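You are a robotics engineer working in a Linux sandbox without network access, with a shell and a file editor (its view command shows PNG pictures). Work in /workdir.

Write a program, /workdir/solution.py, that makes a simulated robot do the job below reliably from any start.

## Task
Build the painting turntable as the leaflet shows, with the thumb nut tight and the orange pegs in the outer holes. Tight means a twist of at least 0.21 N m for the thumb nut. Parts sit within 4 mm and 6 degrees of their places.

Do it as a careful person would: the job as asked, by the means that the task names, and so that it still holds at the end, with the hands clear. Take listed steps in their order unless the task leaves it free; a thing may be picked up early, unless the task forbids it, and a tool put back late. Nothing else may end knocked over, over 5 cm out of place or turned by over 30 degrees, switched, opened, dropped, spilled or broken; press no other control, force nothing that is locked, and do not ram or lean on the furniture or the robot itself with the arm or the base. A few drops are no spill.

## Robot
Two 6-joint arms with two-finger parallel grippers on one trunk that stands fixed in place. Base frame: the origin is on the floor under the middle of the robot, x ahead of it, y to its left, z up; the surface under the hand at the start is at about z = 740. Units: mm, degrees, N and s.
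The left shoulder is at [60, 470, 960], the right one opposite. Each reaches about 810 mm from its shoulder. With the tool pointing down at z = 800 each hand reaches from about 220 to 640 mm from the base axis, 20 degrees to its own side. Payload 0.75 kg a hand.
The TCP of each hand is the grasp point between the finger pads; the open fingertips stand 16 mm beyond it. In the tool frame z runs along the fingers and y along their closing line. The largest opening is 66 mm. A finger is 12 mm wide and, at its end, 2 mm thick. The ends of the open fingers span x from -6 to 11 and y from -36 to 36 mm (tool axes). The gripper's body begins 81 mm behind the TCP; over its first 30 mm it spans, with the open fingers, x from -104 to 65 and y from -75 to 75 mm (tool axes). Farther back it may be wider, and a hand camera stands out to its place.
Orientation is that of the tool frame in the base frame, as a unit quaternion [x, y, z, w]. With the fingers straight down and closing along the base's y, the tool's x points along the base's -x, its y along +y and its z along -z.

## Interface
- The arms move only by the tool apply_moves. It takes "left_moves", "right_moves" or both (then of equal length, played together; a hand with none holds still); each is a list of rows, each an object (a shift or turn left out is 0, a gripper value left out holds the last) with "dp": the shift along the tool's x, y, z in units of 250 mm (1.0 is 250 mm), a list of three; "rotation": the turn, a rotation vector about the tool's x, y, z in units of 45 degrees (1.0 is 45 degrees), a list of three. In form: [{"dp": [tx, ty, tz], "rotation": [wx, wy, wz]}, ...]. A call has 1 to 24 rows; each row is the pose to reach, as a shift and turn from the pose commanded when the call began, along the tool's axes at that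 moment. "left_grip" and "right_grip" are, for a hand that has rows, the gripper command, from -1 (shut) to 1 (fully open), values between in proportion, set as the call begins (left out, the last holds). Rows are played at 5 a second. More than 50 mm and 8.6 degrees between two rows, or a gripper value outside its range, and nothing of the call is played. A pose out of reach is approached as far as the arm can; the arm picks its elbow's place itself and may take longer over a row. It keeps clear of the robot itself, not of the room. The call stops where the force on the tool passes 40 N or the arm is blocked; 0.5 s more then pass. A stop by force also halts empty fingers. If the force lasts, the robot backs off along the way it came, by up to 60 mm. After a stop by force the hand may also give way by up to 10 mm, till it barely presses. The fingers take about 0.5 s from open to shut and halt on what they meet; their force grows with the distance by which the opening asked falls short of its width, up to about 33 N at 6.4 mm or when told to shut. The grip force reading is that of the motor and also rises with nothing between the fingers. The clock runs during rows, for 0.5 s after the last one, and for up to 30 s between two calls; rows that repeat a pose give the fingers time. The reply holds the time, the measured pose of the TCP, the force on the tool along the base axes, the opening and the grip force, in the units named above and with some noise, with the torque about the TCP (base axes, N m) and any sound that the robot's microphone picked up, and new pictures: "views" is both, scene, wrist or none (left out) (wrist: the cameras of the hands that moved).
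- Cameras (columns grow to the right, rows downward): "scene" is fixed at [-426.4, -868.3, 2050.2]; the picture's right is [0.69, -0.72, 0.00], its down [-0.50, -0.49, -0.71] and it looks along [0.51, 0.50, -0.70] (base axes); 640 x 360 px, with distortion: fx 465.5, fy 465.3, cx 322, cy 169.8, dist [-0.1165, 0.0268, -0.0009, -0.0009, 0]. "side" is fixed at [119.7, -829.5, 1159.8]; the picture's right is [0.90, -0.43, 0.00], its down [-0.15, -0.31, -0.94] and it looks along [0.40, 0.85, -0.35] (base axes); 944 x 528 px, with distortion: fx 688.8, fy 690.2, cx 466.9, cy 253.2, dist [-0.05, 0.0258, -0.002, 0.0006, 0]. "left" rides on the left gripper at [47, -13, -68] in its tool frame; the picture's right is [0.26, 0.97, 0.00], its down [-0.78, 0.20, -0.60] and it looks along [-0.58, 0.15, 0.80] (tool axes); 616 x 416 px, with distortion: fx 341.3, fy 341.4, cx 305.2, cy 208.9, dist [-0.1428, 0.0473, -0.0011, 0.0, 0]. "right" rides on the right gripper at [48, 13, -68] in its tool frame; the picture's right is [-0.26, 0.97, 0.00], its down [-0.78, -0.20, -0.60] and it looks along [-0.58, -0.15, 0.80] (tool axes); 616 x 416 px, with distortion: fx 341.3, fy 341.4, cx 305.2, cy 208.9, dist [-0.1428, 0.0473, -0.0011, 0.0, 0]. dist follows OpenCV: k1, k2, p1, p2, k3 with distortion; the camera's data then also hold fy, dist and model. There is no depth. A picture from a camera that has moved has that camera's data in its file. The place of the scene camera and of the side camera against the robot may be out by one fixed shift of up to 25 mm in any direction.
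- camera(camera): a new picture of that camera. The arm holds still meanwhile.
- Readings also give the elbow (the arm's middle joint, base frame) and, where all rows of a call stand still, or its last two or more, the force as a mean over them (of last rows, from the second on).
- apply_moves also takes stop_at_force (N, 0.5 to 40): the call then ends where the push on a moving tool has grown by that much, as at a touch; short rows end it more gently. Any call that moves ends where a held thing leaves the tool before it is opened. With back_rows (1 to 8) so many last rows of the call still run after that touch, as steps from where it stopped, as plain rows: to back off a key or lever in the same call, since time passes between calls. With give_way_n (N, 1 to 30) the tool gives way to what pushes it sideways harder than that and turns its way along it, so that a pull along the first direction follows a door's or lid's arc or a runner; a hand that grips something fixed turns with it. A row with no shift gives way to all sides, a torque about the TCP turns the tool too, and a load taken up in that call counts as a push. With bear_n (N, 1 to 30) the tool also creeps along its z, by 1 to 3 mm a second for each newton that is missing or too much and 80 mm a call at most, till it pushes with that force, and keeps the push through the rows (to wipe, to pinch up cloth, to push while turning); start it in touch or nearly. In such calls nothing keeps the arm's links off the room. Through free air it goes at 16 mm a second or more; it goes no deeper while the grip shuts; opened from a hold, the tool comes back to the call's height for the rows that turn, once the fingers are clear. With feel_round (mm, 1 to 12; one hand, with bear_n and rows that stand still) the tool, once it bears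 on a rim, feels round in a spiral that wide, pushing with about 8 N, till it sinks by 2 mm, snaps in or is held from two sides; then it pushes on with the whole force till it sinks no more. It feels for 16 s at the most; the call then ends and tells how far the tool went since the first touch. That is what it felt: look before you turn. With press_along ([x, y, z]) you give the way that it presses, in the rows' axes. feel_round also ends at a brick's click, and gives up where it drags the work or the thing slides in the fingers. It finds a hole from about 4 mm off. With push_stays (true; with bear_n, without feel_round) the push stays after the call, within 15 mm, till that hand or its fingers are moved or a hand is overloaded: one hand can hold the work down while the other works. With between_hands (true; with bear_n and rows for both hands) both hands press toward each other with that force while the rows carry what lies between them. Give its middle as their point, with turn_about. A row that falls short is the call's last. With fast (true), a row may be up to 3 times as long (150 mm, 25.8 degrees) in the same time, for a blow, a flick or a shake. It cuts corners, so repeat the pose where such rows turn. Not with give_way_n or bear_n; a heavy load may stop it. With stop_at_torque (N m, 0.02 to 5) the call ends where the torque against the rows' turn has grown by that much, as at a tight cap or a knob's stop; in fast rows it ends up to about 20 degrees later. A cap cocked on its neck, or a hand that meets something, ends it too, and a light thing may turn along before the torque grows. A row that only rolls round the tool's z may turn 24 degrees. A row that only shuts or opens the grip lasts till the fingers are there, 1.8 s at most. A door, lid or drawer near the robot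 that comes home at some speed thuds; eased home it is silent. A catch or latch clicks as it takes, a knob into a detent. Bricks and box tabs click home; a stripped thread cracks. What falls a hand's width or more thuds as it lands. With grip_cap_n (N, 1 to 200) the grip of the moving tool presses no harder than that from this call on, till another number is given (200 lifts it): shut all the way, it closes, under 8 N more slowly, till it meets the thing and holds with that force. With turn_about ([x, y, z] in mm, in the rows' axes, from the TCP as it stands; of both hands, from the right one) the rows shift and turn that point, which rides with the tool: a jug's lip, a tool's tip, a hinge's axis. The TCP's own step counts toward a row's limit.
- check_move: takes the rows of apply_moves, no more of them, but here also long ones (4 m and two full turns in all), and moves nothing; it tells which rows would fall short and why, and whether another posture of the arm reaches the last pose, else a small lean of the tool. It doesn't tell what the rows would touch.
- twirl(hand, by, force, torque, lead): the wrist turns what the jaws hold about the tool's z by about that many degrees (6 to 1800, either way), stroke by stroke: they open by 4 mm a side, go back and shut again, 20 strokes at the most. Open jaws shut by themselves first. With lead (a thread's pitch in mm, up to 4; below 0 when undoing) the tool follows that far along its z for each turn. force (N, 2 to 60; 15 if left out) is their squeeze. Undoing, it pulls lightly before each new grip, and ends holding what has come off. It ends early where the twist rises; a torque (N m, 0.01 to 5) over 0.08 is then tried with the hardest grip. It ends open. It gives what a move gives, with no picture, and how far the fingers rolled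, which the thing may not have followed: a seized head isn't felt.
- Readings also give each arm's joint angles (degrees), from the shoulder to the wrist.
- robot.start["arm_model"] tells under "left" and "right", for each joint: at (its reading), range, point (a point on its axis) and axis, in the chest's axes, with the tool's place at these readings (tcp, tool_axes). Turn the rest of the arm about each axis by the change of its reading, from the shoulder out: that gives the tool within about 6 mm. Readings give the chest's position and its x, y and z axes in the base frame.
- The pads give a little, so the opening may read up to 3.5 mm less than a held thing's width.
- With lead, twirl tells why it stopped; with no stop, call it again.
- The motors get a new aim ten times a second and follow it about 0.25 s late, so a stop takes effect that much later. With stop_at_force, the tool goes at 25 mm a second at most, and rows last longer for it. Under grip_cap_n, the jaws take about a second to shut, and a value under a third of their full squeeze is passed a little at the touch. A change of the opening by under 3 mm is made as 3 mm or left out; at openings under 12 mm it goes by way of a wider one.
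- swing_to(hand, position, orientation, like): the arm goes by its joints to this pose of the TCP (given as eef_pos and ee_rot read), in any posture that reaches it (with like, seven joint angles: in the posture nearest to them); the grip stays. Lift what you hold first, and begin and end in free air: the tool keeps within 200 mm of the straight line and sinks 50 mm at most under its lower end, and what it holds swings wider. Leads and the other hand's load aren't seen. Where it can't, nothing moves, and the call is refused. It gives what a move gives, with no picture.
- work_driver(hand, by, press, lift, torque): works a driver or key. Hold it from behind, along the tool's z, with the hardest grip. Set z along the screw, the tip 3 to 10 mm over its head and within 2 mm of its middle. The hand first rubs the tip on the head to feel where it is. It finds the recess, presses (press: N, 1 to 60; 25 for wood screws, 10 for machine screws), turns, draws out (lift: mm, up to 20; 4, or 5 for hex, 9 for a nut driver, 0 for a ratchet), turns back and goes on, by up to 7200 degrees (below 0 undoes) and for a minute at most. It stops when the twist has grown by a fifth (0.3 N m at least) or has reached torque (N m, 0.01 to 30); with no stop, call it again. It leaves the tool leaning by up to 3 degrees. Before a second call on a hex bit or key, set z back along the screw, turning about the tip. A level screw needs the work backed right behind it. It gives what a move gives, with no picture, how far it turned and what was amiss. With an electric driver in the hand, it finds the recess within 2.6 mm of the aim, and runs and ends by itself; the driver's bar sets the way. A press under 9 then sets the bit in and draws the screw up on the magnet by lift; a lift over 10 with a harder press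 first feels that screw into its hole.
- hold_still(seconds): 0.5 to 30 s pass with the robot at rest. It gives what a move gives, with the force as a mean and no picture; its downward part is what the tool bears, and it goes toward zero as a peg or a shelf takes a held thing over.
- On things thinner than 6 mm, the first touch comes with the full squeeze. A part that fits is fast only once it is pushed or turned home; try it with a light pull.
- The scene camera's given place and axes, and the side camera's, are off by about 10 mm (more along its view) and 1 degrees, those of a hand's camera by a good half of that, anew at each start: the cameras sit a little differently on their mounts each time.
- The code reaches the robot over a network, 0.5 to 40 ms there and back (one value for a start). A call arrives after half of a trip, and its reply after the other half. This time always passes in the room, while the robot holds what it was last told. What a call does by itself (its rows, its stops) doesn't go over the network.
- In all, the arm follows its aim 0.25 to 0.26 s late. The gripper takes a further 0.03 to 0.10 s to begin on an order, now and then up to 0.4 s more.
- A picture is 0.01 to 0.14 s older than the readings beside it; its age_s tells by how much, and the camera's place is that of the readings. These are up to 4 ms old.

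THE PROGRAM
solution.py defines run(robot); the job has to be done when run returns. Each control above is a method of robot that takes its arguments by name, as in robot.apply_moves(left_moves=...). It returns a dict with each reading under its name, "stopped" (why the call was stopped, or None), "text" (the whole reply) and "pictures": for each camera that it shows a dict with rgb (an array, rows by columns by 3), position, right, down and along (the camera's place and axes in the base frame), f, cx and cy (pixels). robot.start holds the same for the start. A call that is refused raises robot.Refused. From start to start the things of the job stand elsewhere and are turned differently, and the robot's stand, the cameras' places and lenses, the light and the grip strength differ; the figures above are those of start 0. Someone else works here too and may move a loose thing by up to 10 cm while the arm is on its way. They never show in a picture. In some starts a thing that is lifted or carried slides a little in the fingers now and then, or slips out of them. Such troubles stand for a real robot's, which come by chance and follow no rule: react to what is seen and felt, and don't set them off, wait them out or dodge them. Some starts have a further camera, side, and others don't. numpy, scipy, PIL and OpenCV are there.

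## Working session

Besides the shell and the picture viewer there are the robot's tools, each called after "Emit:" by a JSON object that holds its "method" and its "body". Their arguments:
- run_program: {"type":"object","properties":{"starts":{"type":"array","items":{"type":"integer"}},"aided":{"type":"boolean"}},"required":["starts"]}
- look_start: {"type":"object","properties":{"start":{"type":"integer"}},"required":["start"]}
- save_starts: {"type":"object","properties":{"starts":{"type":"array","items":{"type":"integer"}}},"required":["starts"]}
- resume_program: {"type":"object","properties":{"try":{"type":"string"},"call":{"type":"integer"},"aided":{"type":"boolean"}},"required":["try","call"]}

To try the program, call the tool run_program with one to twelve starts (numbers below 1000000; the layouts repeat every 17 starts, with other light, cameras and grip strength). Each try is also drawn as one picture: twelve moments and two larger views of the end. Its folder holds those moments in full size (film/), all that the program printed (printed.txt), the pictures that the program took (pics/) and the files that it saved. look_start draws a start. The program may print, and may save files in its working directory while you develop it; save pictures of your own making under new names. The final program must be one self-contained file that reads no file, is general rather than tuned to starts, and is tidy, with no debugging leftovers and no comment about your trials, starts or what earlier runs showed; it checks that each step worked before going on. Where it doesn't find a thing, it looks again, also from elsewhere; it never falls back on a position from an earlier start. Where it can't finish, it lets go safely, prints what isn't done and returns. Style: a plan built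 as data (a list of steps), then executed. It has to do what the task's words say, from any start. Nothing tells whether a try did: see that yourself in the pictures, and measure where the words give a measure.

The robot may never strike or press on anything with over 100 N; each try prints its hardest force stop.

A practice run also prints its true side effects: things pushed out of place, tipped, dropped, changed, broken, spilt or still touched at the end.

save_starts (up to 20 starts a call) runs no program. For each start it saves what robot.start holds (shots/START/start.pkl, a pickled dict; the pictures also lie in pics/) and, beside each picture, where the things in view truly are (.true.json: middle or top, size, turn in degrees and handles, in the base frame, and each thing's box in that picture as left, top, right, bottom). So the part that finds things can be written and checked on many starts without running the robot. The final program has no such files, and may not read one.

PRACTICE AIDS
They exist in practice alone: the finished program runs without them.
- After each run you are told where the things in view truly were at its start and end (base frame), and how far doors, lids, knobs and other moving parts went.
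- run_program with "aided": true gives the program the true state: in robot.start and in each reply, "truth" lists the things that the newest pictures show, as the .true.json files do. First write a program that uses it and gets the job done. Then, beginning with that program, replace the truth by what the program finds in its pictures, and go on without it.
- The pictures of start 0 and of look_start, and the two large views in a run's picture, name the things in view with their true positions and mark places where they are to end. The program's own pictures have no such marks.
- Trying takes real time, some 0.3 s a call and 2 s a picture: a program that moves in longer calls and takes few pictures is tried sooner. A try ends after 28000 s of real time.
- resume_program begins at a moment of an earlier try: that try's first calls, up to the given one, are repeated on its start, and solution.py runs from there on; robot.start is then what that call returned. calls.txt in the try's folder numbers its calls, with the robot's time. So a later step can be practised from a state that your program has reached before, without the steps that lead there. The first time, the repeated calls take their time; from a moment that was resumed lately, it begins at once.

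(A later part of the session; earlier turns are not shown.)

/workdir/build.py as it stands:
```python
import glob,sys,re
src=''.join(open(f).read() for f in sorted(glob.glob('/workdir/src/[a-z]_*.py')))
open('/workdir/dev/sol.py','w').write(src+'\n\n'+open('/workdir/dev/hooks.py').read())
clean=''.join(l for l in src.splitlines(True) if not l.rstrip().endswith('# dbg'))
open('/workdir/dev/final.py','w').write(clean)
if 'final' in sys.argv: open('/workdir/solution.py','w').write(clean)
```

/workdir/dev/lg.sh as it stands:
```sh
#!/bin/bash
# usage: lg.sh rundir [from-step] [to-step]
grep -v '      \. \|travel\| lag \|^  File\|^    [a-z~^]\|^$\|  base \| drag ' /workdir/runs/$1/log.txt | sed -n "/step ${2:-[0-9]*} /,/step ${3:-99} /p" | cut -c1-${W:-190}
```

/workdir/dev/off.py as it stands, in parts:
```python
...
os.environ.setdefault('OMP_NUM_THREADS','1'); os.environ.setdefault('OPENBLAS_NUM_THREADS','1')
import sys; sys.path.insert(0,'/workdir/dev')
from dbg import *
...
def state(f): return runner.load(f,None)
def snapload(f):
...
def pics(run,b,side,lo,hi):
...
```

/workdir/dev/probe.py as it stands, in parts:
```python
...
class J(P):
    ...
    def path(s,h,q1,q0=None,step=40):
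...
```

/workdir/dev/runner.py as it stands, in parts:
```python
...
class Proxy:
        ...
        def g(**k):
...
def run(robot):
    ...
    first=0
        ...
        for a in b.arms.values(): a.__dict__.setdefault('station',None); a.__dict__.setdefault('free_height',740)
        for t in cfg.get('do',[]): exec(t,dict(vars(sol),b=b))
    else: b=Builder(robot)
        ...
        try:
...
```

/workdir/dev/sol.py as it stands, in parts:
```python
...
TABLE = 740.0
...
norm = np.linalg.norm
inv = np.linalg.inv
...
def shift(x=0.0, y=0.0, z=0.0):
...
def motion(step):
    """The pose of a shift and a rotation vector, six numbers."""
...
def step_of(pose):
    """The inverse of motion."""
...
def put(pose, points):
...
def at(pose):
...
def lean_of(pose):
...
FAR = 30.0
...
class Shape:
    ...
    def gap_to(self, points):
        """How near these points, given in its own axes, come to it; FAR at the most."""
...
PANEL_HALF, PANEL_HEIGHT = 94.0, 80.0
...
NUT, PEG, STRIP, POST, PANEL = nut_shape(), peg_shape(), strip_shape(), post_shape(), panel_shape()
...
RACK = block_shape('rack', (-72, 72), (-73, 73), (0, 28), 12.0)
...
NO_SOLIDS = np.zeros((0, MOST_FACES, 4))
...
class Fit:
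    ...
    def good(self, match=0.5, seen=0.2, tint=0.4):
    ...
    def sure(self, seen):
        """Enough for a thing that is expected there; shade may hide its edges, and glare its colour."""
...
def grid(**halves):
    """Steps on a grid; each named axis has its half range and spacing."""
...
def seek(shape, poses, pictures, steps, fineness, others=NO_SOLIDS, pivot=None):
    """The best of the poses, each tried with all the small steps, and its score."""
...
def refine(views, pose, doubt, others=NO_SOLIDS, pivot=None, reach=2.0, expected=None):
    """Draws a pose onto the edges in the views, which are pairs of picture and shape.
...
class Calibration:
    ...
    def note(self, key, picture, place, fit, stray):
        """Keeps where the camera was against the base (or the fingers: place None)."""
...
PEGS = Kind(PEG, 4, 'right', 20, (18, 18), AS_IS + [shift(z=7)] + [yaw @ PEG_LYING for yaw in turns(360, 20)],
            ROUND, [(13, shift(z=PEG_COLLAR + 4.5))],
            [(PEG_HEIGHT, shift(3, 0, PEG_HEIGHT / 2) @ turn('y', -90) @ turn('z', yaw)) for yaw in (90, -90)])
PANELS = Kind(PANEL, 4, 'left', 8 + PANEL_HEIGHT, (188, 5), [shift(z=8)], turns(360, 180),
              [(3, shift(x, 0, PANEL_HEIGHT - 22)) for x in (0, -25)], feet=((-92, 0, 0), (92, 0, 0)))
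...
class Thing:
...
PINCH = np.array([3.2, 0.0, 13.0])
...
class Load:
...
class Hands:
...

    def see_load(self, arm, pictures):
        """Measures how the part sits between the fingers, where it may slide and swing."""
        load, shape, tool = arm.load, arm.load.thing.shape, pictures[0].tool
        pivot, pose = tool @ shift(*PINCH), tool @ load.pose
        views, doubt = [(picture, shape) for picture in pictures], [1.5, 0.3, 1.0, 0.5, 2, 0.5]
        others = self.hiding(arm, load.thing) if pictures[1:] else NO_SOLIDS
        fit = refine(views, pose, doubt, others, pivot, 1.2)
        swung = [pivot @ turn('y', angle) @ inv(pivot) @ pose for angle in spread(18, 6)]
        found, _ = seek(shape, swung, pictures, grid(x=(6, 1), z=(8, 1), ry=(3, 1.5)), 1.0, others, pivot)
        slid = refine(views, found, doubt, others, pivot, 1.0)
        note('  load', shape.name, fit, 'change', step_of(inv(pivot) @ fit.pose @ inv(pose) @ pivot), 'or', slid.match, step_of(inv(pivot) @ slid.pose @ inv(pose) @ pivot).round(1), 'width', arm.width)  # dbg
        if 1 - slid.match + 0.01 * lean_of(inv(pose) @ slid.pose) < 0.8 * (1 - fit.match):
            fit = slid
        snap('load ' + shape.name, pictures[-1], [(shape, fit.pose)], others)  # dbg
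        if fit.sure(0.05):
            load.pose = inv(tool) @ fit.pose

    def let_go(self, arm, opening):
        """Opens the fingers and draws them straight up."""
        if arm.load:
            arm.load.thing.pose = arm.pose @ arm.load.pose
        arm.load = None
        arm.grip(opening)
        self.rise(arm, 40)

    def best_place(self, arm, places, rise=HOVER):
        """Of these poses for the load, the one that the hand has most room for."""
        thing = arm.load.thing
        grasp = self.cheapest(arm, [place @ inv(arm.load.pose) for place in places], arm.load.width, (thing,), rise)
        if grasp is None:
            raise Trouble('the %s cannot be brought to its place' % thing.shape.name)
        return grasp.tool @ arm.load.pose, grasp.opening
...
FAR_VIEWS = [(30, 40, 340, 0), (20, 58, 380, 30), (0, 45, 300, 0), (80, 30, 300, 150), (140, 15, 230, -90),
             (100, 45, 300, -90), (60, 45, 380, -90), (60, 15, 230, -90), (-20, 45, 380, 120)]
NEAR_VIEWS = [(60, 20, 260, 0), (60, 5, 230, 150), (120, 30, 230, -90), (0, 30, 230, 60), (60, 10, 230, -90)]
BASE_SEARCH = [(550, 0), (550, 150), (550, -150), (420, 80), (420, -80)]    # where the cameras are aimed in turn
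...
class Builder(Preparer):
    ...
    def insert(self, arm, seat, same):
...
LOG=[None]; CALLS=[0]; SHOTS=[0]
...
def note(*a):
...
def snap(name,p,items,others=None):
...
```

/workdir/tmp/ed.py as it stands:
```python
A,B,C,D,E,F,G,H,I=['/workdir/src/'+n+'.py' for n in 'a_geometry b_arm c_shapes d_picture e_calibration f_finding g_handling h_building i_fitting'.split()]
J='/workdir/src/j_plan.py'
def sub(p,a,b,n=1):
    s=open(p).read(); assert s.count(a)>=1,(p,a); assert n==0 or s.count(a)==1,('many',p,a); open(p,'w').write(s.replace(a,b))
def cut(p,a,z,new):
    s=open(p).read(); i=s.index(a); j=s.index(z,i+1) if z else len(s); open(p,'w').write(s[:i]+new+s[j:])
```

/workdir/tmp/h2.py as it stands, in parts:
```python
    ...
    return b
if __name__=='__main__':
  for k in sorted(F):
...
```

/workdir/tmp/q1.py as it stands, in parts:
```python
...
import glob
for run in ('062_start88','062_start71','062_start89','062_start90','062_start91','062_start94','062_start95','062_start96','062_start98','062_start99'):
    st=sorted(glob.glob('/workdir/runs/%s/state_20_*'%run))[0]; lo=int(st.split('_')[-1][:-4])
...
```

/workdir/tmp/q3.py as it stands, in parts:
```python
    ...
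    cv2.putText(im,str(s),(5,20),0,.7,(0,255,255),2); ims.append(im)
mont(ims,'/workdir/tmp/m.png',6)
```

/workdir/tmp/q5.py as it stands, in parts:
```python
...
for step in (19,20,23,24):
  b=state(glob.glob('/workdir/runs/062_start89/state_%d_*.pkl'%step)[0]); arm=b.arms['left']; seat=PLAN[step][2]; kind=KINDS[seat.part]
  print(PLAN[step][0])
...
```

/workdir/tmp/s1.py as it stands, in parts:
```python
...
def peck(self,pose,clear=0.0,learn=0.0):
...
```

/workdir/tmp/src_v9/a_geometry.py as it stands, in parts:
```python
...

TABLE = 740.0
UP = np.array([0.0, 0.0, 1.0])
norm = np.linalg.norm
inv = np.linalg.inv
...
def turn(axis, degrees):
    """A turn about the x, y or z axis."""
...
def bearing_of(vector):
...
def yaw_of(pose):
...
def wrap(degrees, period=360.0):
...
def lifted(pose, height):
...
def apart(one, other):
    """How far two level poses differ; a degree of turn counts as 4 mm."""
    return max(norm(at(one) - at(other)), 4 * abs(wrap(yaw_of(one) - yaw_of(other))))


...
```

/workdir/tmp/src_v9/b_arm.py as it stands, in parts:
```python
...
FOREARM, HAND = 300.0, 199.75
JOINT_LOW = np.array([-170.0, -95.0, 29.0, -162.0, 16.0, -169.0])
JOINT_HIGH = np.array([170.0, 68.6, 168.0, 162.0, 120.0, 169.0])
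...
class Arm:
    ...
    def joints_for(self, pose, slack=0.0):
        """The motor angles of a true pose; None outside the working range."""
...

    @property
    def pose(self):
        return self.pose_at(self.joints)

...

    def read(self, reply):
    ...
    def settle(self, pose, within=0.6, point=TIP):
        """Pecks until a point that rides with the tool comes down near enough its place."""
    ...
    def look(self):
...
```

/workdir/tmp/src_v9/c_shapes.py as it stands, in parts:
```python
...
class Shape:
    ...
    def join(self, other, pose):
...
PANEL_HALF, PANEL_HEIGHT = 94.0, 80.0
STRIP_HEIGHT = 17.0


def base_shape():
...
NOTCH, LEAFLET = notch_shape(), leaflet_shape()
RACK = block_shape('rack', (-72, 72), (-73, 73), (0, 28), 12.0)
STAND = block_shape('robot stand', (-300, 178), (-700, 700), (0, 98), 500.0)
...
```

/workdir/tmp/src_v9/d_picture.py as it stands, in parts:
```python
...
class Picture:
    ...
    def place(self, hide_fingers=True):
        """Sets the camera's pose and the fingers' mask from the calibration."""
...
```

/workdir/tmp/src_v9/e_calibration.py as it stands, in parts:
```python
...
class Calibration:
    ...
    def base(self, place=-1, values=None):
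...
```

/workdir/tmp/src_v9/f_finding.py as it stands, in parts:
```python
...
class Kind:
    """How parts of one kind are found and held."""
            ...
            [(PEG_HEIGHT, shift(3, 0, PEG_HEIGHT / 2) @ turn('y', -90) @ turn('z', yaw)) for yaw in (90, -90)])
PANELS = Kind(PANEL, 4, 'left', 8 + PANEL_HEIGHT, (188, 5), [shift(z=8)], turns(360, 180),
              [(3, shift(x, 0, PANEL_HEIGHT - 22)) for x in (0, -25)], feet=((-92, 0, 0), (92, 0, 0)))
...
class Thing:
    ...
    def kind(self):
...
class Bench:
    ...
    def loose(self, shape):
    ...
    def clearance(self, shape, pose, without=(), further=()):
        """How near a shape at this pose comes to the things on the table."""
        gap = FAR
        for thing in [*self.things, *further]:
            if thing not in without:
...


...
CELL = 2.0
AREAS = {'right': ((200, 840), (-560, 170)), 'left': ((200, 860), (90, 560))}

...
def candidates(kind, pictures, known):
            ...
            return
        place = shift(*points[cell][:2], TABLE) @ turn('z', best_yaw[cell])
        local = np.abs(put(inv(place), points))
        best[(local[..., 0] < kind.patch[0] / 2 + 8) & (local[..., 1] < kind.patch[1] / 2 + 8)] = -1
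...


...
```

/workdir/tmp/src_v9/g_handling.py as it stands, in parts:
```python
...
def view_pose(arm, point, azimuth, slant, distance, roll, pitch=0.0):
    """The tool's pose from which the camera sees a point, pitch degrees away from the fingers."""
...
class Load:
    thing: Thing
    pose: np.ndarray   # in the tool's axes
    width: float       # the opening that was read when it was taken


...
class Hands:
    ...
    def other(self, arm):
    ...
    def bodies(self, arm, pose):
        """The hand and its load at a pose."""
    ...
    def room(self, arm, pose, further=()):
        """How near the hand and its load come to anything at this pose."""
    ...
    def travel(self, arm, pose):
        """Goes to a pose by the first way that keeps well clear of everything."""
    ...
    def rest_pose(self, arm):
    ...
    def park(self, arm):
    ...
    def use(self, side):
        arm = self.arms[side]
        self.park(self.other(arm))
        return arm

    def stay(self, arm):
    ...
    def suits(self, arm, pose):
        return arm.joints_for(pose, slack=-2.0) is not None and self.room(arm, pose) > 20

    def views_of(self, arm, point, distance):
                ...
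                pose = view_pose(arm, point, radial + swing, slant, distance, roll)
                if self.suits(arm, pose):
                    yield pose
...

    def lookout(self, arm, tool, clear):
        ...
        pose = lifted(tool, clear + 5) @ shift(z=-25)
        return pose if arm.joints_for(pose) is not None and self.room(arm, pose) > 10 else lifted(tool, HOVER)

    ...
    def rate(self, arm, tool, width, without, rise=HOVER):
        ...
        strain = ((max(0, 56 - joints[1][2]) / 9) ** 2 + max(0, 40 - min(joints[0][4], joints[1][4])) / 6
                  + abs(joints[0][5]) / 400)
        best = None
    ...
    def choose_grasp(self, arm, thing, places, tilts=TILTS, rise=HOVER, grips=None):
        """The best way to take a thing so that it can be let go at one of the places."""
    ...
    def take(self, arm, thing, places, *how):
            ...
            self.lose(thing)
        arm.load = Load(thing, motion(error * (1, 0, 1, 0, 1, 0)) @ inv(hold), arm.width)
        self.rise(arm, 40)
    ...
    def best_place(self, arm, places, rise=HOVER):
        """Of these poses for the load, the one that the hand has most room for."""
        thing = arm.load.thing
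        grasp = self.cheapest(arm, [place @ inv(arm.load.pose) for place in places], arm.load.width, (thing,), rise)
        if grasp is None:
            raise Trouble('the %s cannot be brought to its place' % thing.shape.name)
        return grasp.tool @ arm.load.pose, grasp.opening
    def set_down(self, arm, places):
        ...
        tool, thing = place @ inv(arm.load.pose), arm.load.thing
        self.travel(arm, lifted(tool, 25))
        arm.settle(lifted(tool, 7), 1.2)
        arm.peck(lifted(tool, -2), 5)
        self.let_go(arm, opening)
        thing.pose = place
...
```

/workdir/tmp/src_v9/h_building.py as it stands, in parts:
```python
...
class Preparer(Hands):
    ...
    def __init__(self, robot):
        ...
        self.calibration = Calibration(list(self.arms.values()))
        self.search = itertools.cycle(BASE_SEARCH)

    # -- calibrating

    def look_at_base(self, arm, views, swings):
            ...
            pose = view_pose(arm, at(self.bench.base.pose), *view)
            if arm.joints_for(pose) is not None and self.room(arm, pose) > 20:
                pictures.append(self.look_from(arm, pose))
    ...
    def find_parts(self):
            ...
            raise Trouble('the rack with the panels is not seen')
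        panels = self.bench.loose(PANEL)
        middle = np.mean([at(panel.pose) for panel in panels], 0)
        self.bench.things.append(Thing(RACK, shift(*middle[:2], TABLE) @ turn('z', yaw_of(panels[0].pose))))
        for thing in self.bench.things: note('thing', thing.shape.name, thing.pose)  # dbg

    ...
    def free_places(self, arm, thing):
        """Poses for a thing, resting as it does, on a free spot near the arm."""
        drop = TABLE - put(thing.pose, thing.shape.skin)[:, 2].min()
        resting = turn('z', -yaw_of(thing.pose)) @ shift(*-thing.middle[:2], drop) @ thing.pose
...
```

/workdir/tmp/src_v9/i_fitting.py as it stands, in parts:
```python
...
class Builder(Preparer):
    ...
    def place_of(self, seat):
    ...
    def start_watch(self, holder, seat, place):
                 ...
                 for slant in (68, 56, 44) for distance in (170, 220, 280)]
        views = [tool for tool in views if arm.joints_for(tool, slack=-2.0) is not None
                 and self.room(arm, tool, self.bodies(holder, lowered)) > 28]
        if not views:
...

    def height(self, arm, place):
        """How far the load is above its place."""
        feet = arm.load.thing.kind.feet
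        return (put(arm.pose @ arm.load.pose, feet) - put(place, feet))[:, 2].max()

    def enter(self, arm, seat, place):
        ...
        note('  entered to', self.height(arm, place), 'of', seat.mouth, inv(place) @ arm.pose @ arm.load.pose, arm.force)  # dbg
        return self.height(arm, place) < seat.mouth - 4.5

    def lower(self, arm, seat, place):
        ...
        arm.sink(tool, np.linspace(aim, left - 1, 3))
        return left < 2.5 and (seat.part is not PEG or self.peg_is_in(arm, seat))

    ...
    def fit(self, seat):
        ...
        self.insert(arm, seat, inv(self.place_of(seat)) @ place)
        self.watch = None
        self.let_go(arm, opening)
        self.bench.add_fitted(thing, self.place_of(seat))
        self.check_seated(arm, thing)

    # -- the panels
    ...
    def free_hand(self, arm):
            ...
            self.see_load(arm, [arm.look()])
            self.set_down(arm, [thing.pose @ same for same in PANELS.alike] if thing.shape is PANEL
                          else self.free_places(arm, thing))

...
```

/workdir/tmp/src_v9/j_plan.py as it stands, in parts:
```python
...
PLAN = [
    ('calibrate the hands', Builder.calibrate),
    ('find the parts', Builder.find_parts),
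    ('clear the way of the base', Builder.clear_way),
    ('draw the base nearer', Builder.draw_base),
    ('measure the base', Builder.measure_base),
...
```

```bash
cd /workdir && cat > tmp/e1.py <<'E'
import sys; sys.path.insert(0,'/workdir/tmp')
from ed import *
cut(G,"    def see_load(self, arm, pictures):","    def let_go(",'''    def see_load(self, arm, pictures):
        """Measures how the part sits between the fingers, where it may slide and swing."""
        load, shape, tool = arm.load, arm.load.thing.shape, pictures[0].tool
        pivot, pose = tool @ shift(*PINCH), tool @ load.pose
        views, doubt = [(picture, shape) for picture in pictures], [1.5, 0.3, 1.0, 0.5, 2, 0.5]
        others = self.hiding(arm, load.thing) if pictures[1:] else NO_SOLIDS

        def search(start, jumps, steps, fineness):
            poses = [pivot @ motion(jump) @ inv(pivot) @ start for jump in jumps]
            poses = [start] + [held for held in poses if shape.gap_to(put(inv(held), [at(pivot)])) < 5]
            return seek(shape, poses, pictures, steps, fineness, others, pivot)[0]

        def fit_near(start):
            found = search(start, grid(ry=(18, 6)), grid(x=(6, 1), z=(8, 1), ry=(3, 1.5)), 1.0)
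            return refine(views, found, doubt, others, pivot, 1.0)

        fit, slid = refine(views, pose, doubt, others, pivot, 1.2), fit_near(pose)
        note('  load', shape.name, fit, 'change', step_of(inv(pivot) @ fit.pose @ inv(pose) @ pivot), 'or', slid.match, step_of(inv(pivot) @ slid.pose @ inv(pose) @ pivot).round(1), 'width', arm.width)  # dbg
        if 1 - slid.match + 0.01 * lean_of(inv(pose) @ slid.pose) < 0.8 * (1 - fit.match):
            fit = slid
        if fit.match < 0.72:
            slid = fit_near(search(pose, grid(x=(30, 10), z=(30, 10), ry=(40, 10)),
                                   grid(x=(6, 2), z=(6, 2), ry=(5, 2.5)), 2.0))
            note('  wide', slid, step_of(inv(pivot) @ slid.pose @ inv(pose) @ pivot).round(1), 'TAKEN' if slid.good(fit.match + 0.2, 0.7 * fit.seen, 0.0) else '')  # dbg
            if slid.good(fit.match + 0.2, 0.7 * fit.seen, 0.0):
                fit = slid
        snap('load ' + shape.name, pictures[-1], [(shape, fit.pose)], others)  # dbg
        if fit.sure(0.05):
            load.pose = inv(tool) @ fit.pose

''')
E
python3 tmp/e1.py && python3 build.py && cat > tmp/q6.py <<'E'
import sys; sys.path.insert(0,'/workdir/dev')
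from off import *
import time,glob,re
np.set_printoptions(precision=1,suppress=True,linewidth=200)
def test(run,call,name,both):
    S='/workdir/runs/%s/snaps/%04d_'%(run,call)
    p,items,others=snapload(S+'load_%s.pkl'%name.replace(' ','_')); pics=[p]
    if both: pics=[snapload(glob.glob(S+'host_*.pkl')[0])[0],p]
    class H(Hands):
        def __init__(s): pass
        def hiding(s,*a): return others
    arm=pics[0].arm; shape,pose=items[0]
    arm.load=Load(Thing(shape,pose),inv(pics[0].tool)@pose,0)
    t=time.time(); sol.LOG[0]=None
    sol.note=lambda *a: print('   ',*[sol.fmt(x) if hasattr(sol,'fmt') else x for x in a])
    sol.snap=lambda *a: None
    H().see_load(arm,pics); print(run,call,name,'%.1f s'%(time.time()-t))
if __name__=='__main__':
    test('062_start88',876,'post',0); test('062_start88',883,'post',1); test('062_start88',900,'post',1); test('062_start88',913,'post',0)
    test('062_start89',1204,'panel',0); test('062_start89',1211,'panel',1); test('062_start89',1231,'panel',1)
E
grep -n "^def note" -B8 -A6 dev/sol.py | cut -c1-200; python3 tmp/q6.py 2>&1 | cut -c1-200
```

```text
2355-import os as _os, time as _time
2356-np.set_printoptions(suppress=True,precision=2,linewidth=200)
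2357-LOG=[None]; CALLS=[0]; SHOTS=[0]
2358-def _fmt(x):
2359-    if isinstance(x,Fit): return '[%s m%.2f s%.2f t%.2f]'%(_fmt(x.pose),x.match,x.seen,x.tint)
2360-    if isinstance(x,np.ndarray) and x.shape==(4,4): return '(%.1f %.1f %.1f y%.1f l%.1f)'%(*at(x),yaw_of(x),lean_of(x))
2361-    if isinstance(x,(float,np.floating)): return '%.2f'%x
2362-    return str(x)
2363:def note(*a):
2364-    if LOG[0]: LOG[0].write('%4d '%CALLS[0]+' '.join(map(_fmt,a))+'\n'); LOG[0].flush()
2365-def trace(arm,pose,learn,force):
2366-    e=arm.miss(pose); r=pose[:3,:3]@step_of(inv(pose)@arm.pose)[3:]
2367-    note('      .',arm.side[0],'z%.1f'%at(pose)[2],'e',e.round(1),'r',r.round(1),'dq',(arm.joints-arm.goal).round(2),'tr',(arm.command-arm.joints).round(1),'F',arm.force.round(0),'' if learn else
2368-def snap(name,p,items,others=None):
2369-    if not LOG[0]: return
      load post Fit(pose=array([[  1. ,  -0.1,   0. , 588.1],
       [  0.1,   1. ,  -0. , 363. ],
       [  0. ,   0. ,   1. , 776.6],
       [  0. ,   0. ,   0. ,   1. ]]), match=np.float64(0.572052401746725), seen=np.float64(0.8021015761821367), tint=np.float32(0.0), certainty=array([[  96.7,   69.7,   42.2,  -33.7,  -24.6,   22.2]
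       [  69.7,  558.1,  -17.7, -313.2,   33.8,  118. ],
       [  42.2,  -17.7,   30.9,    4.9,  -24.3,   -0.2],
       [ -33.7, -313.2,    4.9,  268.4,  -24.1,  -78.2],
       [ -24.6,   33.8,  -24.3,  -24.1,   25.4,    7.5],
       [  22.2,  118. ,   -0.2,  -78.2,    7.5,   34. ]])) change [ 0.2 -0.  -0.8 -0.  -0.5 -0. ] or 0.6277056277056279 [ 2.1 -0.1  6.  -0.1 -1.4  0. ] width 19.6
      wide Fit(pose=array([[  1. ,  -0.1,  -0.1, 592.6],
       [  0.1,   1. ,  -0. , 363.9],
       [  0.1,   0. ,   1. , 742.5],
       [  0. ,   0. ,   0. ,   1. ]]), match=np.float64(0.6533575317604358), seen=np.float64(0.968365553602812), tint=np.float32(0.75841457), certainty=array([[  87.1,   24.5,   25.6,  -20.8,   52.8, 
       [  24.5,  573.4,  -13. , -434.3,   23.4,  125. ],
       [  25.6,  -13. ,   12.6,    6.2,    6.6,   -2.6],
       [ -20.8, -434.3,    6.2,  471.3,  -20.6, -106.7],
       [  52.8,   23.4,    6.6,  -20.6,   69.3,    7.7],
       [   7.7,  125. ,   -2.6, -106.7,    7.7,   37.1]])) [ 8.3  0.  32.6 -0.2 -4.8  0. ] 
062_start88 876 post 1.9 s
      load post Fit(pose=array([[ -0.1,   1. ,  -0. , 229.2],
       [ -1. ,  -0.1,   0. , -86.5],
       [  0. ,   0. ,   1. , 789.9],
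       [  0. ,   0. ,   0. ,   1. ]]), match=np.float64(0.5944533762057878), seen=np.float64(0.8021015761821367), tint=np.float32(0.0), certainty=array([[ 165.5,   88.8,   26.5,  -48.8,   20.3,   17.7
       [  88.8,  541.5,  -19.9, -291.9,   47.7,  111.2],
       [  26.5,  -19.9,   35.2,    8. ,  -36.7,    1.2],
       [ -48.8, -291.9,    8. ,  240.6,  -36.5,  -66. ],
       [  20.3,   47.7,  -36.7,  -36.5,   70.5,    4.2],
       [  17.7,  111.2,    1.2,  -66. ,    4.2,   32.4]])) change [ 0.4 -0.1 -1.1 -0.1 -0.6 -0. ] or 0.47568881685575365 [ 5.9 -0.   8.4 -0.1 -8.1  0.1] width 19.6
      wide Fit(pose=array([[ -0.1,   1. ,  -0. , 229.7],
       [ -1. ,  -0.1,   0. , -87.1],
       [  0. ,   0. ,   1. , 769.1],
       [  0. ,   0. ,   0. ,   1. ]]), match=np.float64(0.9180911680911683), seen=np.float64(0.8598949211908935), tint=np.float32(0.82253265), certainty=array([[ 387.2,   96.5,  115.5,  -75.1,  107.4,
       [  96.5,  758.7,  -44.8, -398.4,   77.4,  143.4],
       [ 115.5,  -44.8,  119.7,   10.7,  -20.4,   -2.3],
       [ -75.1, -398.4,   10.7,  419.4,  -78.6, -104.8],
       [ 107.4,   77.4,  -20.4,  -78.6,  146.3,   14. ],
       [  20.1,  143.4,   -2.3, -104.8,   14. ,   47. ]])) [ 4.7 -0.  19.3 -0.1 -1.1 -0.1] TAKEN
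062_start88 883 post 5.2 s
      load post Fit(pose=array([[ -0.1,   1. ,   0. , 222. ],
       [ -1. ,  -0.1,   0. , -85. ],
       [  0. ,  -0. ,   1. , 781.2],
       [  0. ,   0. ,   0. ,   1. ]]), match=np.float64(0.6405763239875387), seen=np.float64(0.7962638645650909), tint=np.float32(0.063689396), certainty=array([[ 124.8,  104.8,   -6.8,  -51.2,   56.2
       [ 104.8,  589.2,  -30. , -272.5,   53.4,  117.4],
       [  -6.8,  -30. ,   37.8,    9. ,  -18.8,   -2.1],
       [ -51.2, -272.5,    9. ,  240.2,  -41.7,  -64.5],
       [  56.2,   53.4,  -18.8,  -41.7,   64.5,    6.2],
       [  16.3,  117.4,   -2.1,  -64.5,    6.2,   33. ]])) change [-0. -0.  0. -0.  0.  0.] or 0.46737792367665165 [ 4.1  0.   8.2 -0.1 -7.6  0.2] width 19.6
      wide Fit(pose=array([[ -0.1,   1. ,   0. , 222. ],
       [ -1. ,  -0.1,   0. , -85.6],
       [  0. ,  -0. ,   1. , 763.9],
       [  0. ,   0. ,   0. ,   1. ]]), match=np.float64(0.9377090301003345), seen=np.float64(0.7460595446584941), tint=np.float32(0.78376347), certainty=array([[ 388.4,   93.3,  134.5,  -60.7,   46.5,
       [  93.3,  679.5,  -43. , -311.7,   63.6,  120.2],
       [ 134.5,  -43. ,  110.7,   11. ,  -25.3,   -3. ],
       [ -60.7, -311.7,   11. ,  295.8,  -59.6,  -80.5],
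       [  46.5,   63.6,  -25.3,  -59.6,   81.8,   11.3],
       [  16.3,  120.2,   -3. ,  -80.5,   11.3,   40.3]])) [ 3.7  0.  16.8 -0.1 -0.5  0. ] TAKEN
062_start88 900 post 5.0 s
      load post Fit(pose=array([[ -0.1,   1. ,   0. , 222.4],
       [ -1. ,  -0.1,  -0. , -78.6],
       [ -0. ,  -0. ,   1. , 762.2],
       [  0. ,   0. ,   0. ,   1. ]]), match=np.float64(0.15532286212914487), seen=np.float64(1.0), tint=np.float32(0.0), certainty=array([[  6.2,  -2.1,   3.8,   4.5,  21.6,   4.1],
       [ -2.1,  18.7,   1.8, -49. ,  -2.7, -25.2],
       [  3.8,   1.8,   2.9,  -5.3,  13.9,  -1.7],
       [  4.5, -49. ,  -5.3, 130.4,   4.1,  63.6],
       [ 21.6,  -2.7,  13.9,   4.1,  76.2,   7.4],
       [  4.1, -25.2,  -1.7,  63.6,   7.4,  37.1]])) change [ 0.1 -0.  -0.2  0.   0.1 -0. ] or 0.1983711460151251 [ 2.9 -0.  -5.1  0.   1.9  0. ] width 66.1
      wide Fit(pose=array([[ -0.1,   1. ,  -0. , 229.8],
       [ -1. ,  -0.1,  -0. , -80.4],
       [ -0. ,   0. ,   1. , 758.2],
       [  0. ,   0. ,   0. ,   1. ]]), match=np.float64(0.1878999418266434), seen=np.float64(1.0), tint=np.float32(0.0), certainty=array([[ 10.4,  -1. ,   5.7,   1.5,  34.9,   3.1],
       [ -1. ,  18.3,   2. , -47.9,   0.1, -22.9],
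       [  5.7,   2. ,   3.9,  -5.9,  19.8,  -1.7],
       [  1.5, -47.9,  -5.9, 126.8,  -3.8,  57.5],
       [ 34.9,   0.1,  19.8,  -3.8, 117.9,   5.6],
       [  3.1, -22.9,  -1.7,  57.5,   5.6,  31.4]])) [ 2.  -0.  -4.1  0.1  1.9 -0. ] 
062_start88 913 post 0.3 s
      load panel Fit(pose=array([[  1. ,  -0.2,  -0. , 487.9],
       [  0.2,   1. ,  -0. , 227. ],
       [  0. ,   0. ,   1. , 784.3],
       [  0. ,   0. ,   0. ,   1. ]]), match=np.float64(0.07476635514018692), seen=np.float64(0.1524216524216524), tint=np.float32(0.0), certainty=array([[  0.1,  -2.4,   0.5,  -1.1,  -0.4,  -1.7],
       [ -2.4,  56.1, -10.4,  24.1,   8.5,  38.2],
       [  0.5, -10.4,   2. ,  -4.9,  -1.6,  -7.4],
       [ -1.1,  24.1,  -4.9,  16.9,   4.5,  20.8],
       [ -0.4,   8.5,  -1.6,   4.5,   1.4,   6.4],
       [ -1.7,  38.2,  -7.4,  20.8,   6.4,  28.9]])) change [ 0.  -0.   0.   0.1  0.   0. ] or 0.1777777777777778 [ 5.1 -0.1 -7.9 -0.1 20.2 -0.1] width 1.9
      wide Fit(pose=array([[  1. ,  -0.2,   0.1, 511.6],
       [  0.2,   1. ,   0. , 231.3],
       [ -0.1,   0. ,   1. , 805. ],
       [  0. ,   0. ,   0. ,   1. ]]), match=np.float64(0.5305343511450383), seen=np.float64(0.18754473872584113), tint=np.float32(0.57633704), certainty=array([[   0.9,  -17.5,    5.8,  -12.7,   -3. 
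       [ -17.5,  366.7, -114.8,  237.4,   62.7,  165.5],
       [   5.8, -114.8,   38.4,  -83.8,  -20.1,  -50. ],
       [ -12.7,  237.4,  -83.8,  212.8,   50.6,  125. ],
       [  -3. ,   62.7,  -20.1,   50.6,   18.8,   49.2],
       [  -7.6,  165.5,  -50. ,  125. ,   49.2,  134.2]])) [ 23.6   0.1 -24.4   0.1  -4.   -0.1] TAKEN
062_start89 1204 panel 1.8 s
      load panel Fit(pose=array([[  0.1,  -1. ,  -0. , 429.7],
       [  1. ,   0.1,   0. ,  28.2],
       [ -0. ,  -0. ,   1. , 866.8],
       [  0. ,   0. ,   0. ,   1. ]]), match=np.float64(0.07423580786026203), seen=np.float64(0.7568777991042868), tint=np.float32(0.8879069), certainty=array([[ 8.9, -1.1, -2.9,  0.7,  2.7, -0.4],
       [-1.1,  3.3, -3.6, -3.4, -3.2, -0.6],
       [-2.9, -3.6, 11.4,  4.2,  5.2,  2.5],
       [ 0.7, -3.4,  4.2,  3.7,  3.7,  1.4],
       [ 2.7, -3.2,  5.2,  3.7, 10.4,  3.3],
       [-0.4, -0.6,  2.5,  1.4,  3.3,  2.9]])) change [-0.2 -0.  -0.2  0.1  0.1 -0. ] or 0.16882183908045978 [ 5.8  0.1 -8.1 -0.6  5.6  0. ] width 1.9
      wide Fit(pose=array([[  0. ,  -1. ,  -0. , 430.1],
       [  1. ,   0. ,  -0. ,  38.7],
       [  0. ,  -0. ,   1. , 885.2],
       [  0. ,   0. ,   0. ,   1. ]]), match=np.float64(0.8790697674418604), seen=np.float64(0.770520741394528), tint=np.float32(0.9405549), certainty=array([[  54.7,  -37.9,   24.4,  -18. ,   23.8,  
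       [ -37.9,  448.5, -125.8,  316. ,  100.7,  269.5],
       [  24.4, -125.8,  138.9,  -95.1,   47. ,  -82.7],
       [ -18. ,  316. ,  -95.1,  297.2,   89.8,  212.5],
       [  23.8,  100.7,   47. ,   89.8,  190.4,   57.2],
       [ -18.6,  269.5,  -82.7,  212.5,   57.2,  195.2]])) [  5.2   0.1 -20.6   0.2   1.1  -0.4] TAKEN
062_start89 1211 panel 7.4 s
      load panel Fit(pose=array([[  0.1,  -1. ,  -0. , 428.2],
       [  1. ,   0.1,   0. ,  22.1],
       [ -0. ,  -0. ,   1. , 867.5],
       [  0. ,   0. ,   0. ,   1. ]]), match=np.float64(0.21271929824561403), seen=np.float64(0.7402431222008959), tint=np.float32(0.6380216), certainty=array([[28.9, -1.7,  0.9,  2.2, 27.9,  3.1],
       [-1.7,  4.9, -0.1, -5.4, -0.3, -1.6],
       [ 0.9, -0.1, 44.4,  1.9, 46.3, -1.9],
       [ 2.2, -5.4,  1.9,  6.1,  3. ,  1.8],
       [27.9, -0.3, 46.3,  3. , 90.5,  1.9],
       [ 3.1, -1.6, -1.9,  1.8,  1.9,  1.9]])) change [-0.2 -0.  -0.1  0.   0.1  0. ] or 0.13392857142857145 [ 0.4  0.1 -6.2 -0.1 16.4  0. ] width 1.9
      wide Fit(pose=array([[  0.1,  -1. ,  -0. , 430. ],
       [  0.9,   0.1,  -0.4,  53.5],
       [  0.5,  -0. ,   0.9, 883.4],
       [  0. ,   0. ,   0. ,   1. ]]), match=np.float64(0.8293310463121784), seen=np.float64(0.6573426573426574), tint=np.float32(0.9551305), certainty=array([[128.2,  18.2,  56.5,  41.6,  14.5,   9. 
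       [ 18.2,  99.4,  24.9, -16.9, -49.7,   5.8],
       [ 56.5,  24.9, 153.6,  48.4,   4.3,   8.1],
       [ 41.6, -16.9,  48.4,  68.4,  -6.4,   0.9],
       [ 14.5, -49.7,   4.3,  -6.4, 112.7,  21.8],
       [  9. ,   5.8,   8.1,   0.9,  21.8,  16.6]])) [ -4.1   0.2 -21.1   0.1  27.4  -0.1] TAKEN
062_start89 1231 panel 7.5 s
```

```bash
cd /workdir && cat > tmp/q7.py <<'E'
import re,glob,collections,numpy as np
d=collections.defaultdict(list); L=collections.defaultdict(list)
for f in sorted(glob.glob('/workdir/runs/05[3-9]_*/log.txt')+glob.glob('/workdir/runs/06[0-2]_*/log.txt')):
    if '062_start8' in f: continue
    name=None; e=None
    for l in open(f):
        if '=== step' in l: name=re.sub(r'\d','',' '.join(l.split(' wall')[0].split()[4:])).strip()
        m=re.search(r'entered to (\S+) of (\S+) \((\S+) (\S+) ',l)
        if m: e=np.hypot(float(m[3]),float(m[4]))
        m=re.search(r'lowered to (\S+) aim \S+ \((\S+) (\S+) ',l)
        if m and float(m[1])<2.5: d[name].append((e,float(m[1]),np.hypot(float(m[2]),float(m[3]))))
for k,v in d.items():
    v=np.array(v); print(k,len(v),'entry lateral',np.percentile(v[:,0],[50,90,100]).round(1),'left',np.percentile(v[:,1],[0,10,50,90,100]).round(1),'end lateral',np.percentile(v[:,2],[50,90,100]).round(1))
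E
python3 tmp/q7.py
```

```text
fit the bearing 35 entry lateral [0.4 0.6 1. ] left [-1.2 -0.7 -0.3  0.1  0.4] end lateral [0.8 1.2 1.6]
fit the hub 35 entry lateral [0.5 1.  1. ] left [-1.9 -1.3 -1.  -0.6 -0.4] end lateral [1.1 1.8 2.1]
fit the lower cross arm 34 entry lateral [0.4 0.9 1.6] left [-0.8 -0.4 -0.1  0.7  2.3] end lateral [1.3 1.9 2.2]
fit the upper cross arm 34 entry lateral [0.4 0.8 1.4] left [-1.  -0.4  0.3  0.7  2.2] end lateral [0.8 1.6 1.9]
fit peg 134 entry lateral [0.4 1.1 3.1] left [-9.3 -4.1 -3.  -1.9  0.4] end lateral [1.7 2.9 4.5]
fit post 124 entry lateral [0.6 1.1 2. ] left [-3.2 -0.8 -0.2  0.2  1.3] end lateral [0.7 1.5 5.5]
fit panel 120 entry lateral [0.6 1.4 2. ] left [-1.3 -0.7 -0.1  0.6  1.5] end lateral [2.4 3.3 6.7]
None 5 entry lateral [0.2 0.9 0.9] left [-3.9 -3.8 -3.2 -1.   0.4] end lateral [2.  3.  3.2]
```

```bash
cd /workdir && cat > tmp/e2.py <<'E'
import sys; sys.path.insert(0,'/workdir/tmp')
from ed import *
# wide search about the hold that was meant
sub(G,"""    pose: np.ndarray   # in the tool's axes
    width: float       # the opening""","""    pose: np.ndarray   # in the tool's axes
    meant: np.ndarray  # the same, as it was planned
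    width: float       # the opening""")
sub(G,"@ inv(hold), arm.width)","@ inv(hold), inv(hold), arm.width)")
sub(G,"slid = fit_near(search(pose, grid(x=(30, 10)","slid = fit_near(search(tool @ load.meant, grid(x=(30, 10)")
sub(G,"slid.good(fit.match + 0.2, 0.7 * fit.seen, 0.0)","slid.good(max(0.7, fit.match + 0.2), 0.7 * fit.seen, 0.0)",0)
# entry and depth checks
sub(I,"""    def height(self, arm, place):
        \"\"\"How far the load is above its place.\"\"\"
        feet = arm.load.thing.kind.feet
        return (put(arm.pose @ arm.load.pose, feet) - put(place, feet))[:, 2].max()
""","""    def misfit(self, arm, place):
        \"\"\"How far the feet of the load are from their places.\"\"\"
        feet = arm.load.thing.kind.feet
        return put(arm.pose @ arm.load.pose, feet) - put(place, feet)

    def height(self, arm, place):
        return self.misfit(arm, place)[:, 2].max()
""")
sub(I,"return self.height(arm, place) < seat.mouth - 4.5","return self.height(arm, place) < seat.mouth - 4.5 and norm(self.misfit(arm, place).mean(0)[:2]) < 4.5")
sub(I,"return left < 2.5 and","return -12 < left < 2.5 and")
sub(I,"""        self.watch = None
        self.let_go(arm, opening)
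""","""        self.watch = None
        with suppress(Trouble):    # the part may have slid deeper into the fingers
            opening = min(opening, self.best_place(arm, [arm.pose @ arm.load.pose], 22)[1])
        self.let_go(arm, opening)
""")
# walls
sub(A,"TABLE = 740.0\n","TABLE = 740.0\nWALLS = np.array([920.0, 590.0])    # the room is free up to this x and y\n")
sub(F,"""        \"\"\"How near a shape at this pose comes to the things on the table.\"\"\"
        gap = FAR
""","""        \"\"\"How near a shape at this pose comes to the walls and the things on the table.\"\"\"
        gap = min(FAR, (WALLS - put(pose, shape.skin)[:, :2]).min())
""")
sub(F,"'left': ((200, 860), (90, 560))","'left': ((200, 860), (90, 520))")
# a straighter wrist for far grasps
sub(B,"-162.0, 16.0, -169.0","-162.0, 8.0, -169.0")
sub(B,"""    @property
    def pose(self):""","""    def at_ease(self, pose):
        \"\"\"Whether a pose lies well inside the working range, with the wrist bent.\"\"\"
        joints = self.joints_for(pose, slack=-2.0)
        return joints is not None and joints[4] > 17

    @property
    def pose(self):""")
sub(G,"return arm.joints_for(pose, slack=-2.0) is not None and self.room(arm, pose) > 20","return arm.at_ease(pose) and self.room(arm, pose) > 20")
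sub(G,"return pose if arm.joints_for(pose) is not None and self.room","return pose if arm.at_ease(pose) and self.room")
sub(H,"if arm.joints_for(pose) is not None and self.room(arm, pose) > 20:","if self.suits(arm, pose):")
sub(I,"""        views = [tool for tool in views if arm.joints_for(tool, slack=-2.0) is not None
                 and self.room(arm, tool, self.bodies(holder, lowered)) > 28]""","""        views = [tool for tool in views if arm.at_ease(tool) and self.room(arm, tool, self.bodies(holder, lowered)) > 28]""")
sub(G,"""                  + abs(joints[0][5]) / 400)""","""                  + 2 * max(0, joints[0][1] - 65) + abs(joints[0][5]) / 400)""")
# the turn of the base matters less than its place
sub(A,"a degree of turn counts as 4 mm","a degree of turn counts as 1.5 mm"); sub(A,"4 * abs(wrap(yaw_of(one)","1.5 * abs(wrap(yaw_of(one)")
# panels go back into free slots of the rack
sub(H,"""        self.search = itertools.cycle(BASE_SEARCH)
""","""        self.search = itertools.cycle(BASE_SEARCH)
        self.slots = []
""")
sub(H,"""        panels = self.bench.loose(PANEL)
        middle = np.mean([at(panel.pose) for panel in panels], 0)
        self.bench.things.append(Thing(RACK, shift(*middle[:2], TABLE) @ turn('z', yaw_of(panels[0].pose))))
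""","""        self.slots = [panel.pose for panel in self.bench.loose(PANEL)]
        middle = np.mean([at(slot) for slot in self.slots], 0)
        self.bench.things.append(Thing(RACK, shift(*middle[:2], TABLE) @ turn('z', yaw_of(self.slots[0]))))
""")
sub(H,"""on a free spot near the arm.\"\"\"
""","""on a free spot near the arm or in a free slot of the rack.\"\"\"
        if thing.shape is PANEL:
            taken = [at(panel.pose) for panel in self.bench.loose(PANEL) if panel is not thing]
            return [slot @ same for slot in self.slots for same in PANELS.alike
                    if all(norm(at(slot) - point) > 20 for point in taken)]
""")
sub(I,"""            self.set_down(arm, [thing.pose @ same for same in PANELS.alike] if thing.shape is PANEL
                          else self.free_places(arm, thing))""","""            self.set_down(arm, self.free_places(arm, thing))""")
sub(I,"""            thing = arm.load.thing
            self.park(self.other(arm))
            self.see_load(arm, [arm.look()])
            self.set_down(arm, self.free_places(arm, thing))""","""            self.park(self.other(arm))
            self.see_load(arm, [arm.look()])
            self.set_down(arm, self.free_places(arm, arm.load.thing))""")
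sub(G,"""        self.travel(arm, lifted(tool, 25))
        arm.settle(lifted(tool, 7), 1.2)
        arm.peck(lifted(tool, -2), 5)
""","""        mouth = SLOT_DEPTH if thing.shape is PANEL else 0.0
        self.travel(arm, lifted(tool, mouth + 25))
        arm.settle(lifted(tool, mouth + 7), 0.6 if mouth else 1.2)
        arm.peck(lifted(tool, -2), mouth + 5)
""")
sub(C,"STRIP_HEIGHT = 17.0\n","STRIP_HEIGHT = 17.0\nRACK_FLOOR, SLOT_DEPTH = 8.0, 20.0\n")
sub(C,"(-73, 73), (0, 28), 12.0)","(-73, 73), (0, RACK_FLOOR + SLOT_DEPTH), 12.0)")
sub(F,"Kind(PANEL, 4, 'left', 8 + PANEL_HEIGHT, (188, 5), [shift(z=8)],","Kind(PANEL, 4, 'left', RACK_FLOOR + PANEL_HEIGHT, (188, 5), [shift(z=RACK_FLOOR)],")
E
python3 tmp/e2.py && python3 build.py && cat > tmp/q8.py <<'E'
import sys; sys.path.insert(0,'/workdir/dev')
from off import *
import glob
np.set_printoptions(precision=1,suppress=True,linewidth=200)
# the same calibration views as before?
for run in ('062_start71','062_start75','062_start95','062_start99'):
  for step,views in ((1,FAR_VIEWS),(4,NEAR_VIEWS)):
    b=state(glob.glob('/workdir/runs/%s/state_%d_*'%(run,step))[0])
    for side,arm in b.arms.items():
        o=b.other(arm); o.joints=o.joints_for(b.rest_pose(o)); r=''
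        for v in views:
            p=view_pose(arm,at(b.bench.base.pose),*v); j=arm.joints_for(p)
            r+='%d%d '%(j is not None and j[4]>=16 and b.room(arm,p)>20,b.suits(arm,p))
        print(run,step,side,r)
b=state('/workdir/runs/062_start75/state_17_800.pkl'); arm=b.arms['right']; peg=b.bench.loose(PEG)[0]; seat=PLAN[17][2]; p0=peg.pose
for dx in (-4,0,4,8,12,16):
    peg.pose=shift(dx)@p0; g=b.choose_grasp(arm,peg,[b.place_of(seat)@s for s in PEGS.alike],seat.tilts,32)
    print(dx,g and (round(lean_of(g.tool)-180),arm.joints_for(g.tool),round(g.cost,1)))
E
python3 tmp/q8.py
```

```text
062_start71 1 right 11 11 11 11 11 11 11 11 11 
062_start71 1 left 11 11 00 11 00 11 11 00 11 
062_start71 4 right 11 11 00 11 11 
062_start71 4 left 11 11 00 11 11 
062_start75 1 right 11 11 00 11 00 11 11 00 11 
062_start75 1 left 11 11 11 11 11 11 11 11 11 
062_start75 4 right 11 11 00 11 11 
062_start75 4 left 11 11 00 11 11 
062_start95 1 right 11 11 00 11 00 11 11 00 11 
062_start95 1 left 11 11 11 11 11 11 11 11 11 
062_start95 4 right 00 11 00 11 11 
062_start95 4 left 11 11 00 11 11 
062_start99 1 right 11 11 00 11 00 11 11 00 11 
062_start99 1 left 11 11 11 11 11 11 11 11 11 
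062_start99 4 right 00 11 00 11 11 
062_start99 4 left 11 11 11 11 11 
-4 (-53, array([  7.3,  65.2,  51.9,  32. ,  12. , -38.7]), np.float64(16.8))
0 (-53, array([  7.3,  66.2,  49.7,  29.4,  13. , -36. ]), np.float64(18.9))
4 (-53, array([  7.2,  67.3,  47.4,  27. ,  14.1, -33.6]), np.float64(21.2))
8 (-57, array([ 11.7,  67.9,  48.7, -55.4,  11.3,  58.7]), np.float64(23.2))
12 None
16 None
```

```bash
cd /workdir && cat > tmp/e3.py <<'E'
import sys; sys.path.insert(0,'/workdir/tmp')
from ed import *
sub(F,"""        place = shift(*points[cell][:2], TABLE) @ turn('z', best_yaw[cell])
""","""        yaw = best_yaw[cell] if len(yaws) > 1 else bearing_of(points[cell] - pictures[0].arm.shoulder)
        place = shift(*points[cell][:2], TABLE) @ turn('z', yaw)
""")
E
python3 tmp/e3.py && python3 build.py && python3 - <<'E'
import re
s=open('/workdir/dev/runner.py').read()
s=s.replace("        for t in cfg.get('do',[]):","""        if not hasattr(b,'slots'):
            import glob
            b.slots=[p.pose for p in load(glob.glob(os.path.dirname(cfg['state'])+'/state_2_*')[0],robot).bench.loose(PANEL)]
        for t in cfg.get('do',[]):""")
open('/workdir/dev/runner.py','w').write(s)
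E
echo '{"state":"/workdir/runs/062_start88/state_20_858.pkl","tries":4,"last":21}' > dev/cfg.json
```

```text
(no output)
```

Emit:
{"method": "resume_program", "body": {"try": "062_start88", "call": 858}}

```text
start 88: the program ran to its end; ended at 1619 s after 43 calls; force stops 0; side effects: none; picture: runs/064_start88/film.png
truly, at the start (base frame, mm): ball bearing middle [384.0, -469.0, 744.0], turned 37.0 degrees; turntable hub middle [537.0, -248.0, 764.0], turned -6.0 degrees; cross arm middle [554.0, -316.0, 746.0], turned -2.0 degrees; cross arm middle [611.0, -368.0, 746.0], turned -2.0 degrees; canvas peg middle [425.0, -310.0, 756.0], turned 44.0 degrees; grooved post middle [368.0, 333.0, 788.0], turned -104.0 degrees; splash panel middle [507.0, 270.0, 788.0], turned 15.0 degrees; canvas peg middle [548.0, -425.0, 763.0], turned -90.0 degrees; grooved post middle [584.0, 369.0, 788.0], turned -82.0 degrees; splash panel middle [517.0, 236.0, 788.0], turned 15.0 degrees; canvas peg middle [593.0, -425.0, 763.0], turned -90.0 degrees; grooved post middle [721.0, 258.0, 788.0], turned -94.0 degrees; splash panel middle [526.0, 201.0, 788.0], turned 15.0 degrees; canvas peg middle [558.0, -186.0, 756.0], turned 151.0 degrees; grooved post middle [785.0, 309.0, 788.0], turned -77.0 degrees; splash panel middle [535.0, 166.0, 788.0], turned 15.0 degrees
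truly, at the end (base frame, mm): ball bearing middle [330.0, 12.0, 772.0], turned 178.0 degrees; turntable hub middle [329.0, 12.0, 801.0], turned -4.0 degrees; cross arm middle [329.0, 11.0, 809.0], turned 88.0 degrees; cross arm middle [329.0, 12.0, 809.0], turned -3.0 degrees; canvas peg middle [333.0, 83.0, 820.0], turned -81.0 degrees; grooved post middle [425.0, -92.0, 800.0], turned -92.0 degrees; splash panel middle [507.0, 270.0, 788.0], turned 15.0 degrees; canvas peg middle [326.0, -61.0, 820.0], turned -50.0 degrees; grooved post middle [225.0, -83.0, 800.0], turned 177.0 degrees; splash panel middle [517.0, 236.0, 788.0], turned 15.0 degrees; canvas peg middle [258.0, 16.0, 820.0], turned -45.0 degrees; grooved post middle [721.0, 258.0, 788.0], turned -94.0 degrees; splash panel middle [526.0, 201.0, 788.0], turned 15.0 degrees; canvas peg middle [401.0, 7.0, 820.0], turned 161.0 degrees; grooved post middle [785.0, 309.0, 788.0], turned -77.0 degrees; splash panel middle [535.0, 166.0, 788.0], turned 15.0 degrees
done wall 65 cpu 11 calls 901
```

```bash
cd /workdir && W=170 dev/lg.sh 064_start88 20 | grep -v host; echo '{"state":"/workdir/runs/062_start89/state_24_1074.pkl","tries":4,"last":25}' > dev/cfg.json
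```

```text
 858 === step 20 fit post 2 wall 0 cpu 1
 862   work [(328.9 8.8 768.2 y-3.4 l0.0) m0.91 s0.86 t1.00] was (328.6 9.0 768.3 y-3.3 l0.0)
 862   cross [(329.0 7.9 777.0 y86.8 l0.4) m0.87 s0.90 t1.00] spin -0.05
 862   grasp post (589.3 361.9 740.0 y6.9 l0.0) tool (589.7 362.0 828.2 y-173.1 l168.0) cost 5.23 opening 42
 865   see post [(590.1 361.9 739.4 y7.6 l0.0) m0.99 s1.00 t0.95] moved [ 0.8  0.  -0.6]
 868   see post [(590.2 361.9 739.2 y7.5 l0.0) m1.00 s1.00 t0.84] moved [ 0.   0.  -0.2]
 871   shut 19.60 22.60 error [-1.6   0.54  0.75 -0.23 -0.37  0.02]
 875   load post [(588.9 362.9 775.9 y7.0 l0.7) m0.97 s0.83 t0.31] change [ 0.11 -0.01 -1.33 -0.24  0.35  0.14] or 0.94 [-0.3  0.  -0.9 -0.2  0.8  0.2] width 19.60
 880   watch (376.9 -166.3 874.6 y-7.6 l131.2) 47.01 10
 882   load post [(228.5 -87.5 787.6 y-93.5 l1.2) m0.94 s0.83 t0.38] change [ 0.43 -0.06 -0.59  0.04 -0.09 -0.02] or 0.94 [ 0.4 -0.1 -0.6  0.  -0.1 -0. ] width 19.60
 886   above [[0.4, 0.0, 22.2]]
 889   load post [(223.0 -84.5 761.1 y-93.3 l0.5) m0.91 s0.72 t0.45] change [ 0.28 -0.01 -0.14 -0.05  0.35 -0.18] or 0.91 [ 0.2 -0.  -0.1 -0.1  0.4 -0.2] width 19.60
 889   entered to 8.77 of 16.00 (-0.9 0.2 8.8 y0.1 l0.5) [ 0.17 -0.75  1.26]
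 895   load post [(223.0 -85.5 752.4 y-93.4 l1.1) m0.90 s0.69 t0.58] change [-0.03 -0.04 -0.14  0.32  1.39 -0.12] or 0.89 [-0.1 -0.  -0.   0.3  1.6 -0.1] width 19.60
 895   lowered to 0.13 aim -6.23 (0.1 0.3 0.1 y-0.0 l1.1) [ 0.16  0.29 11.01]
 901 fitted post [(223.2 -85.2 752.1 y-3.8 l0.2) m0.89 s0.84 t1.00] off [ 0.   0.1 -0.2  0.2 -0.1 -0.4]
```

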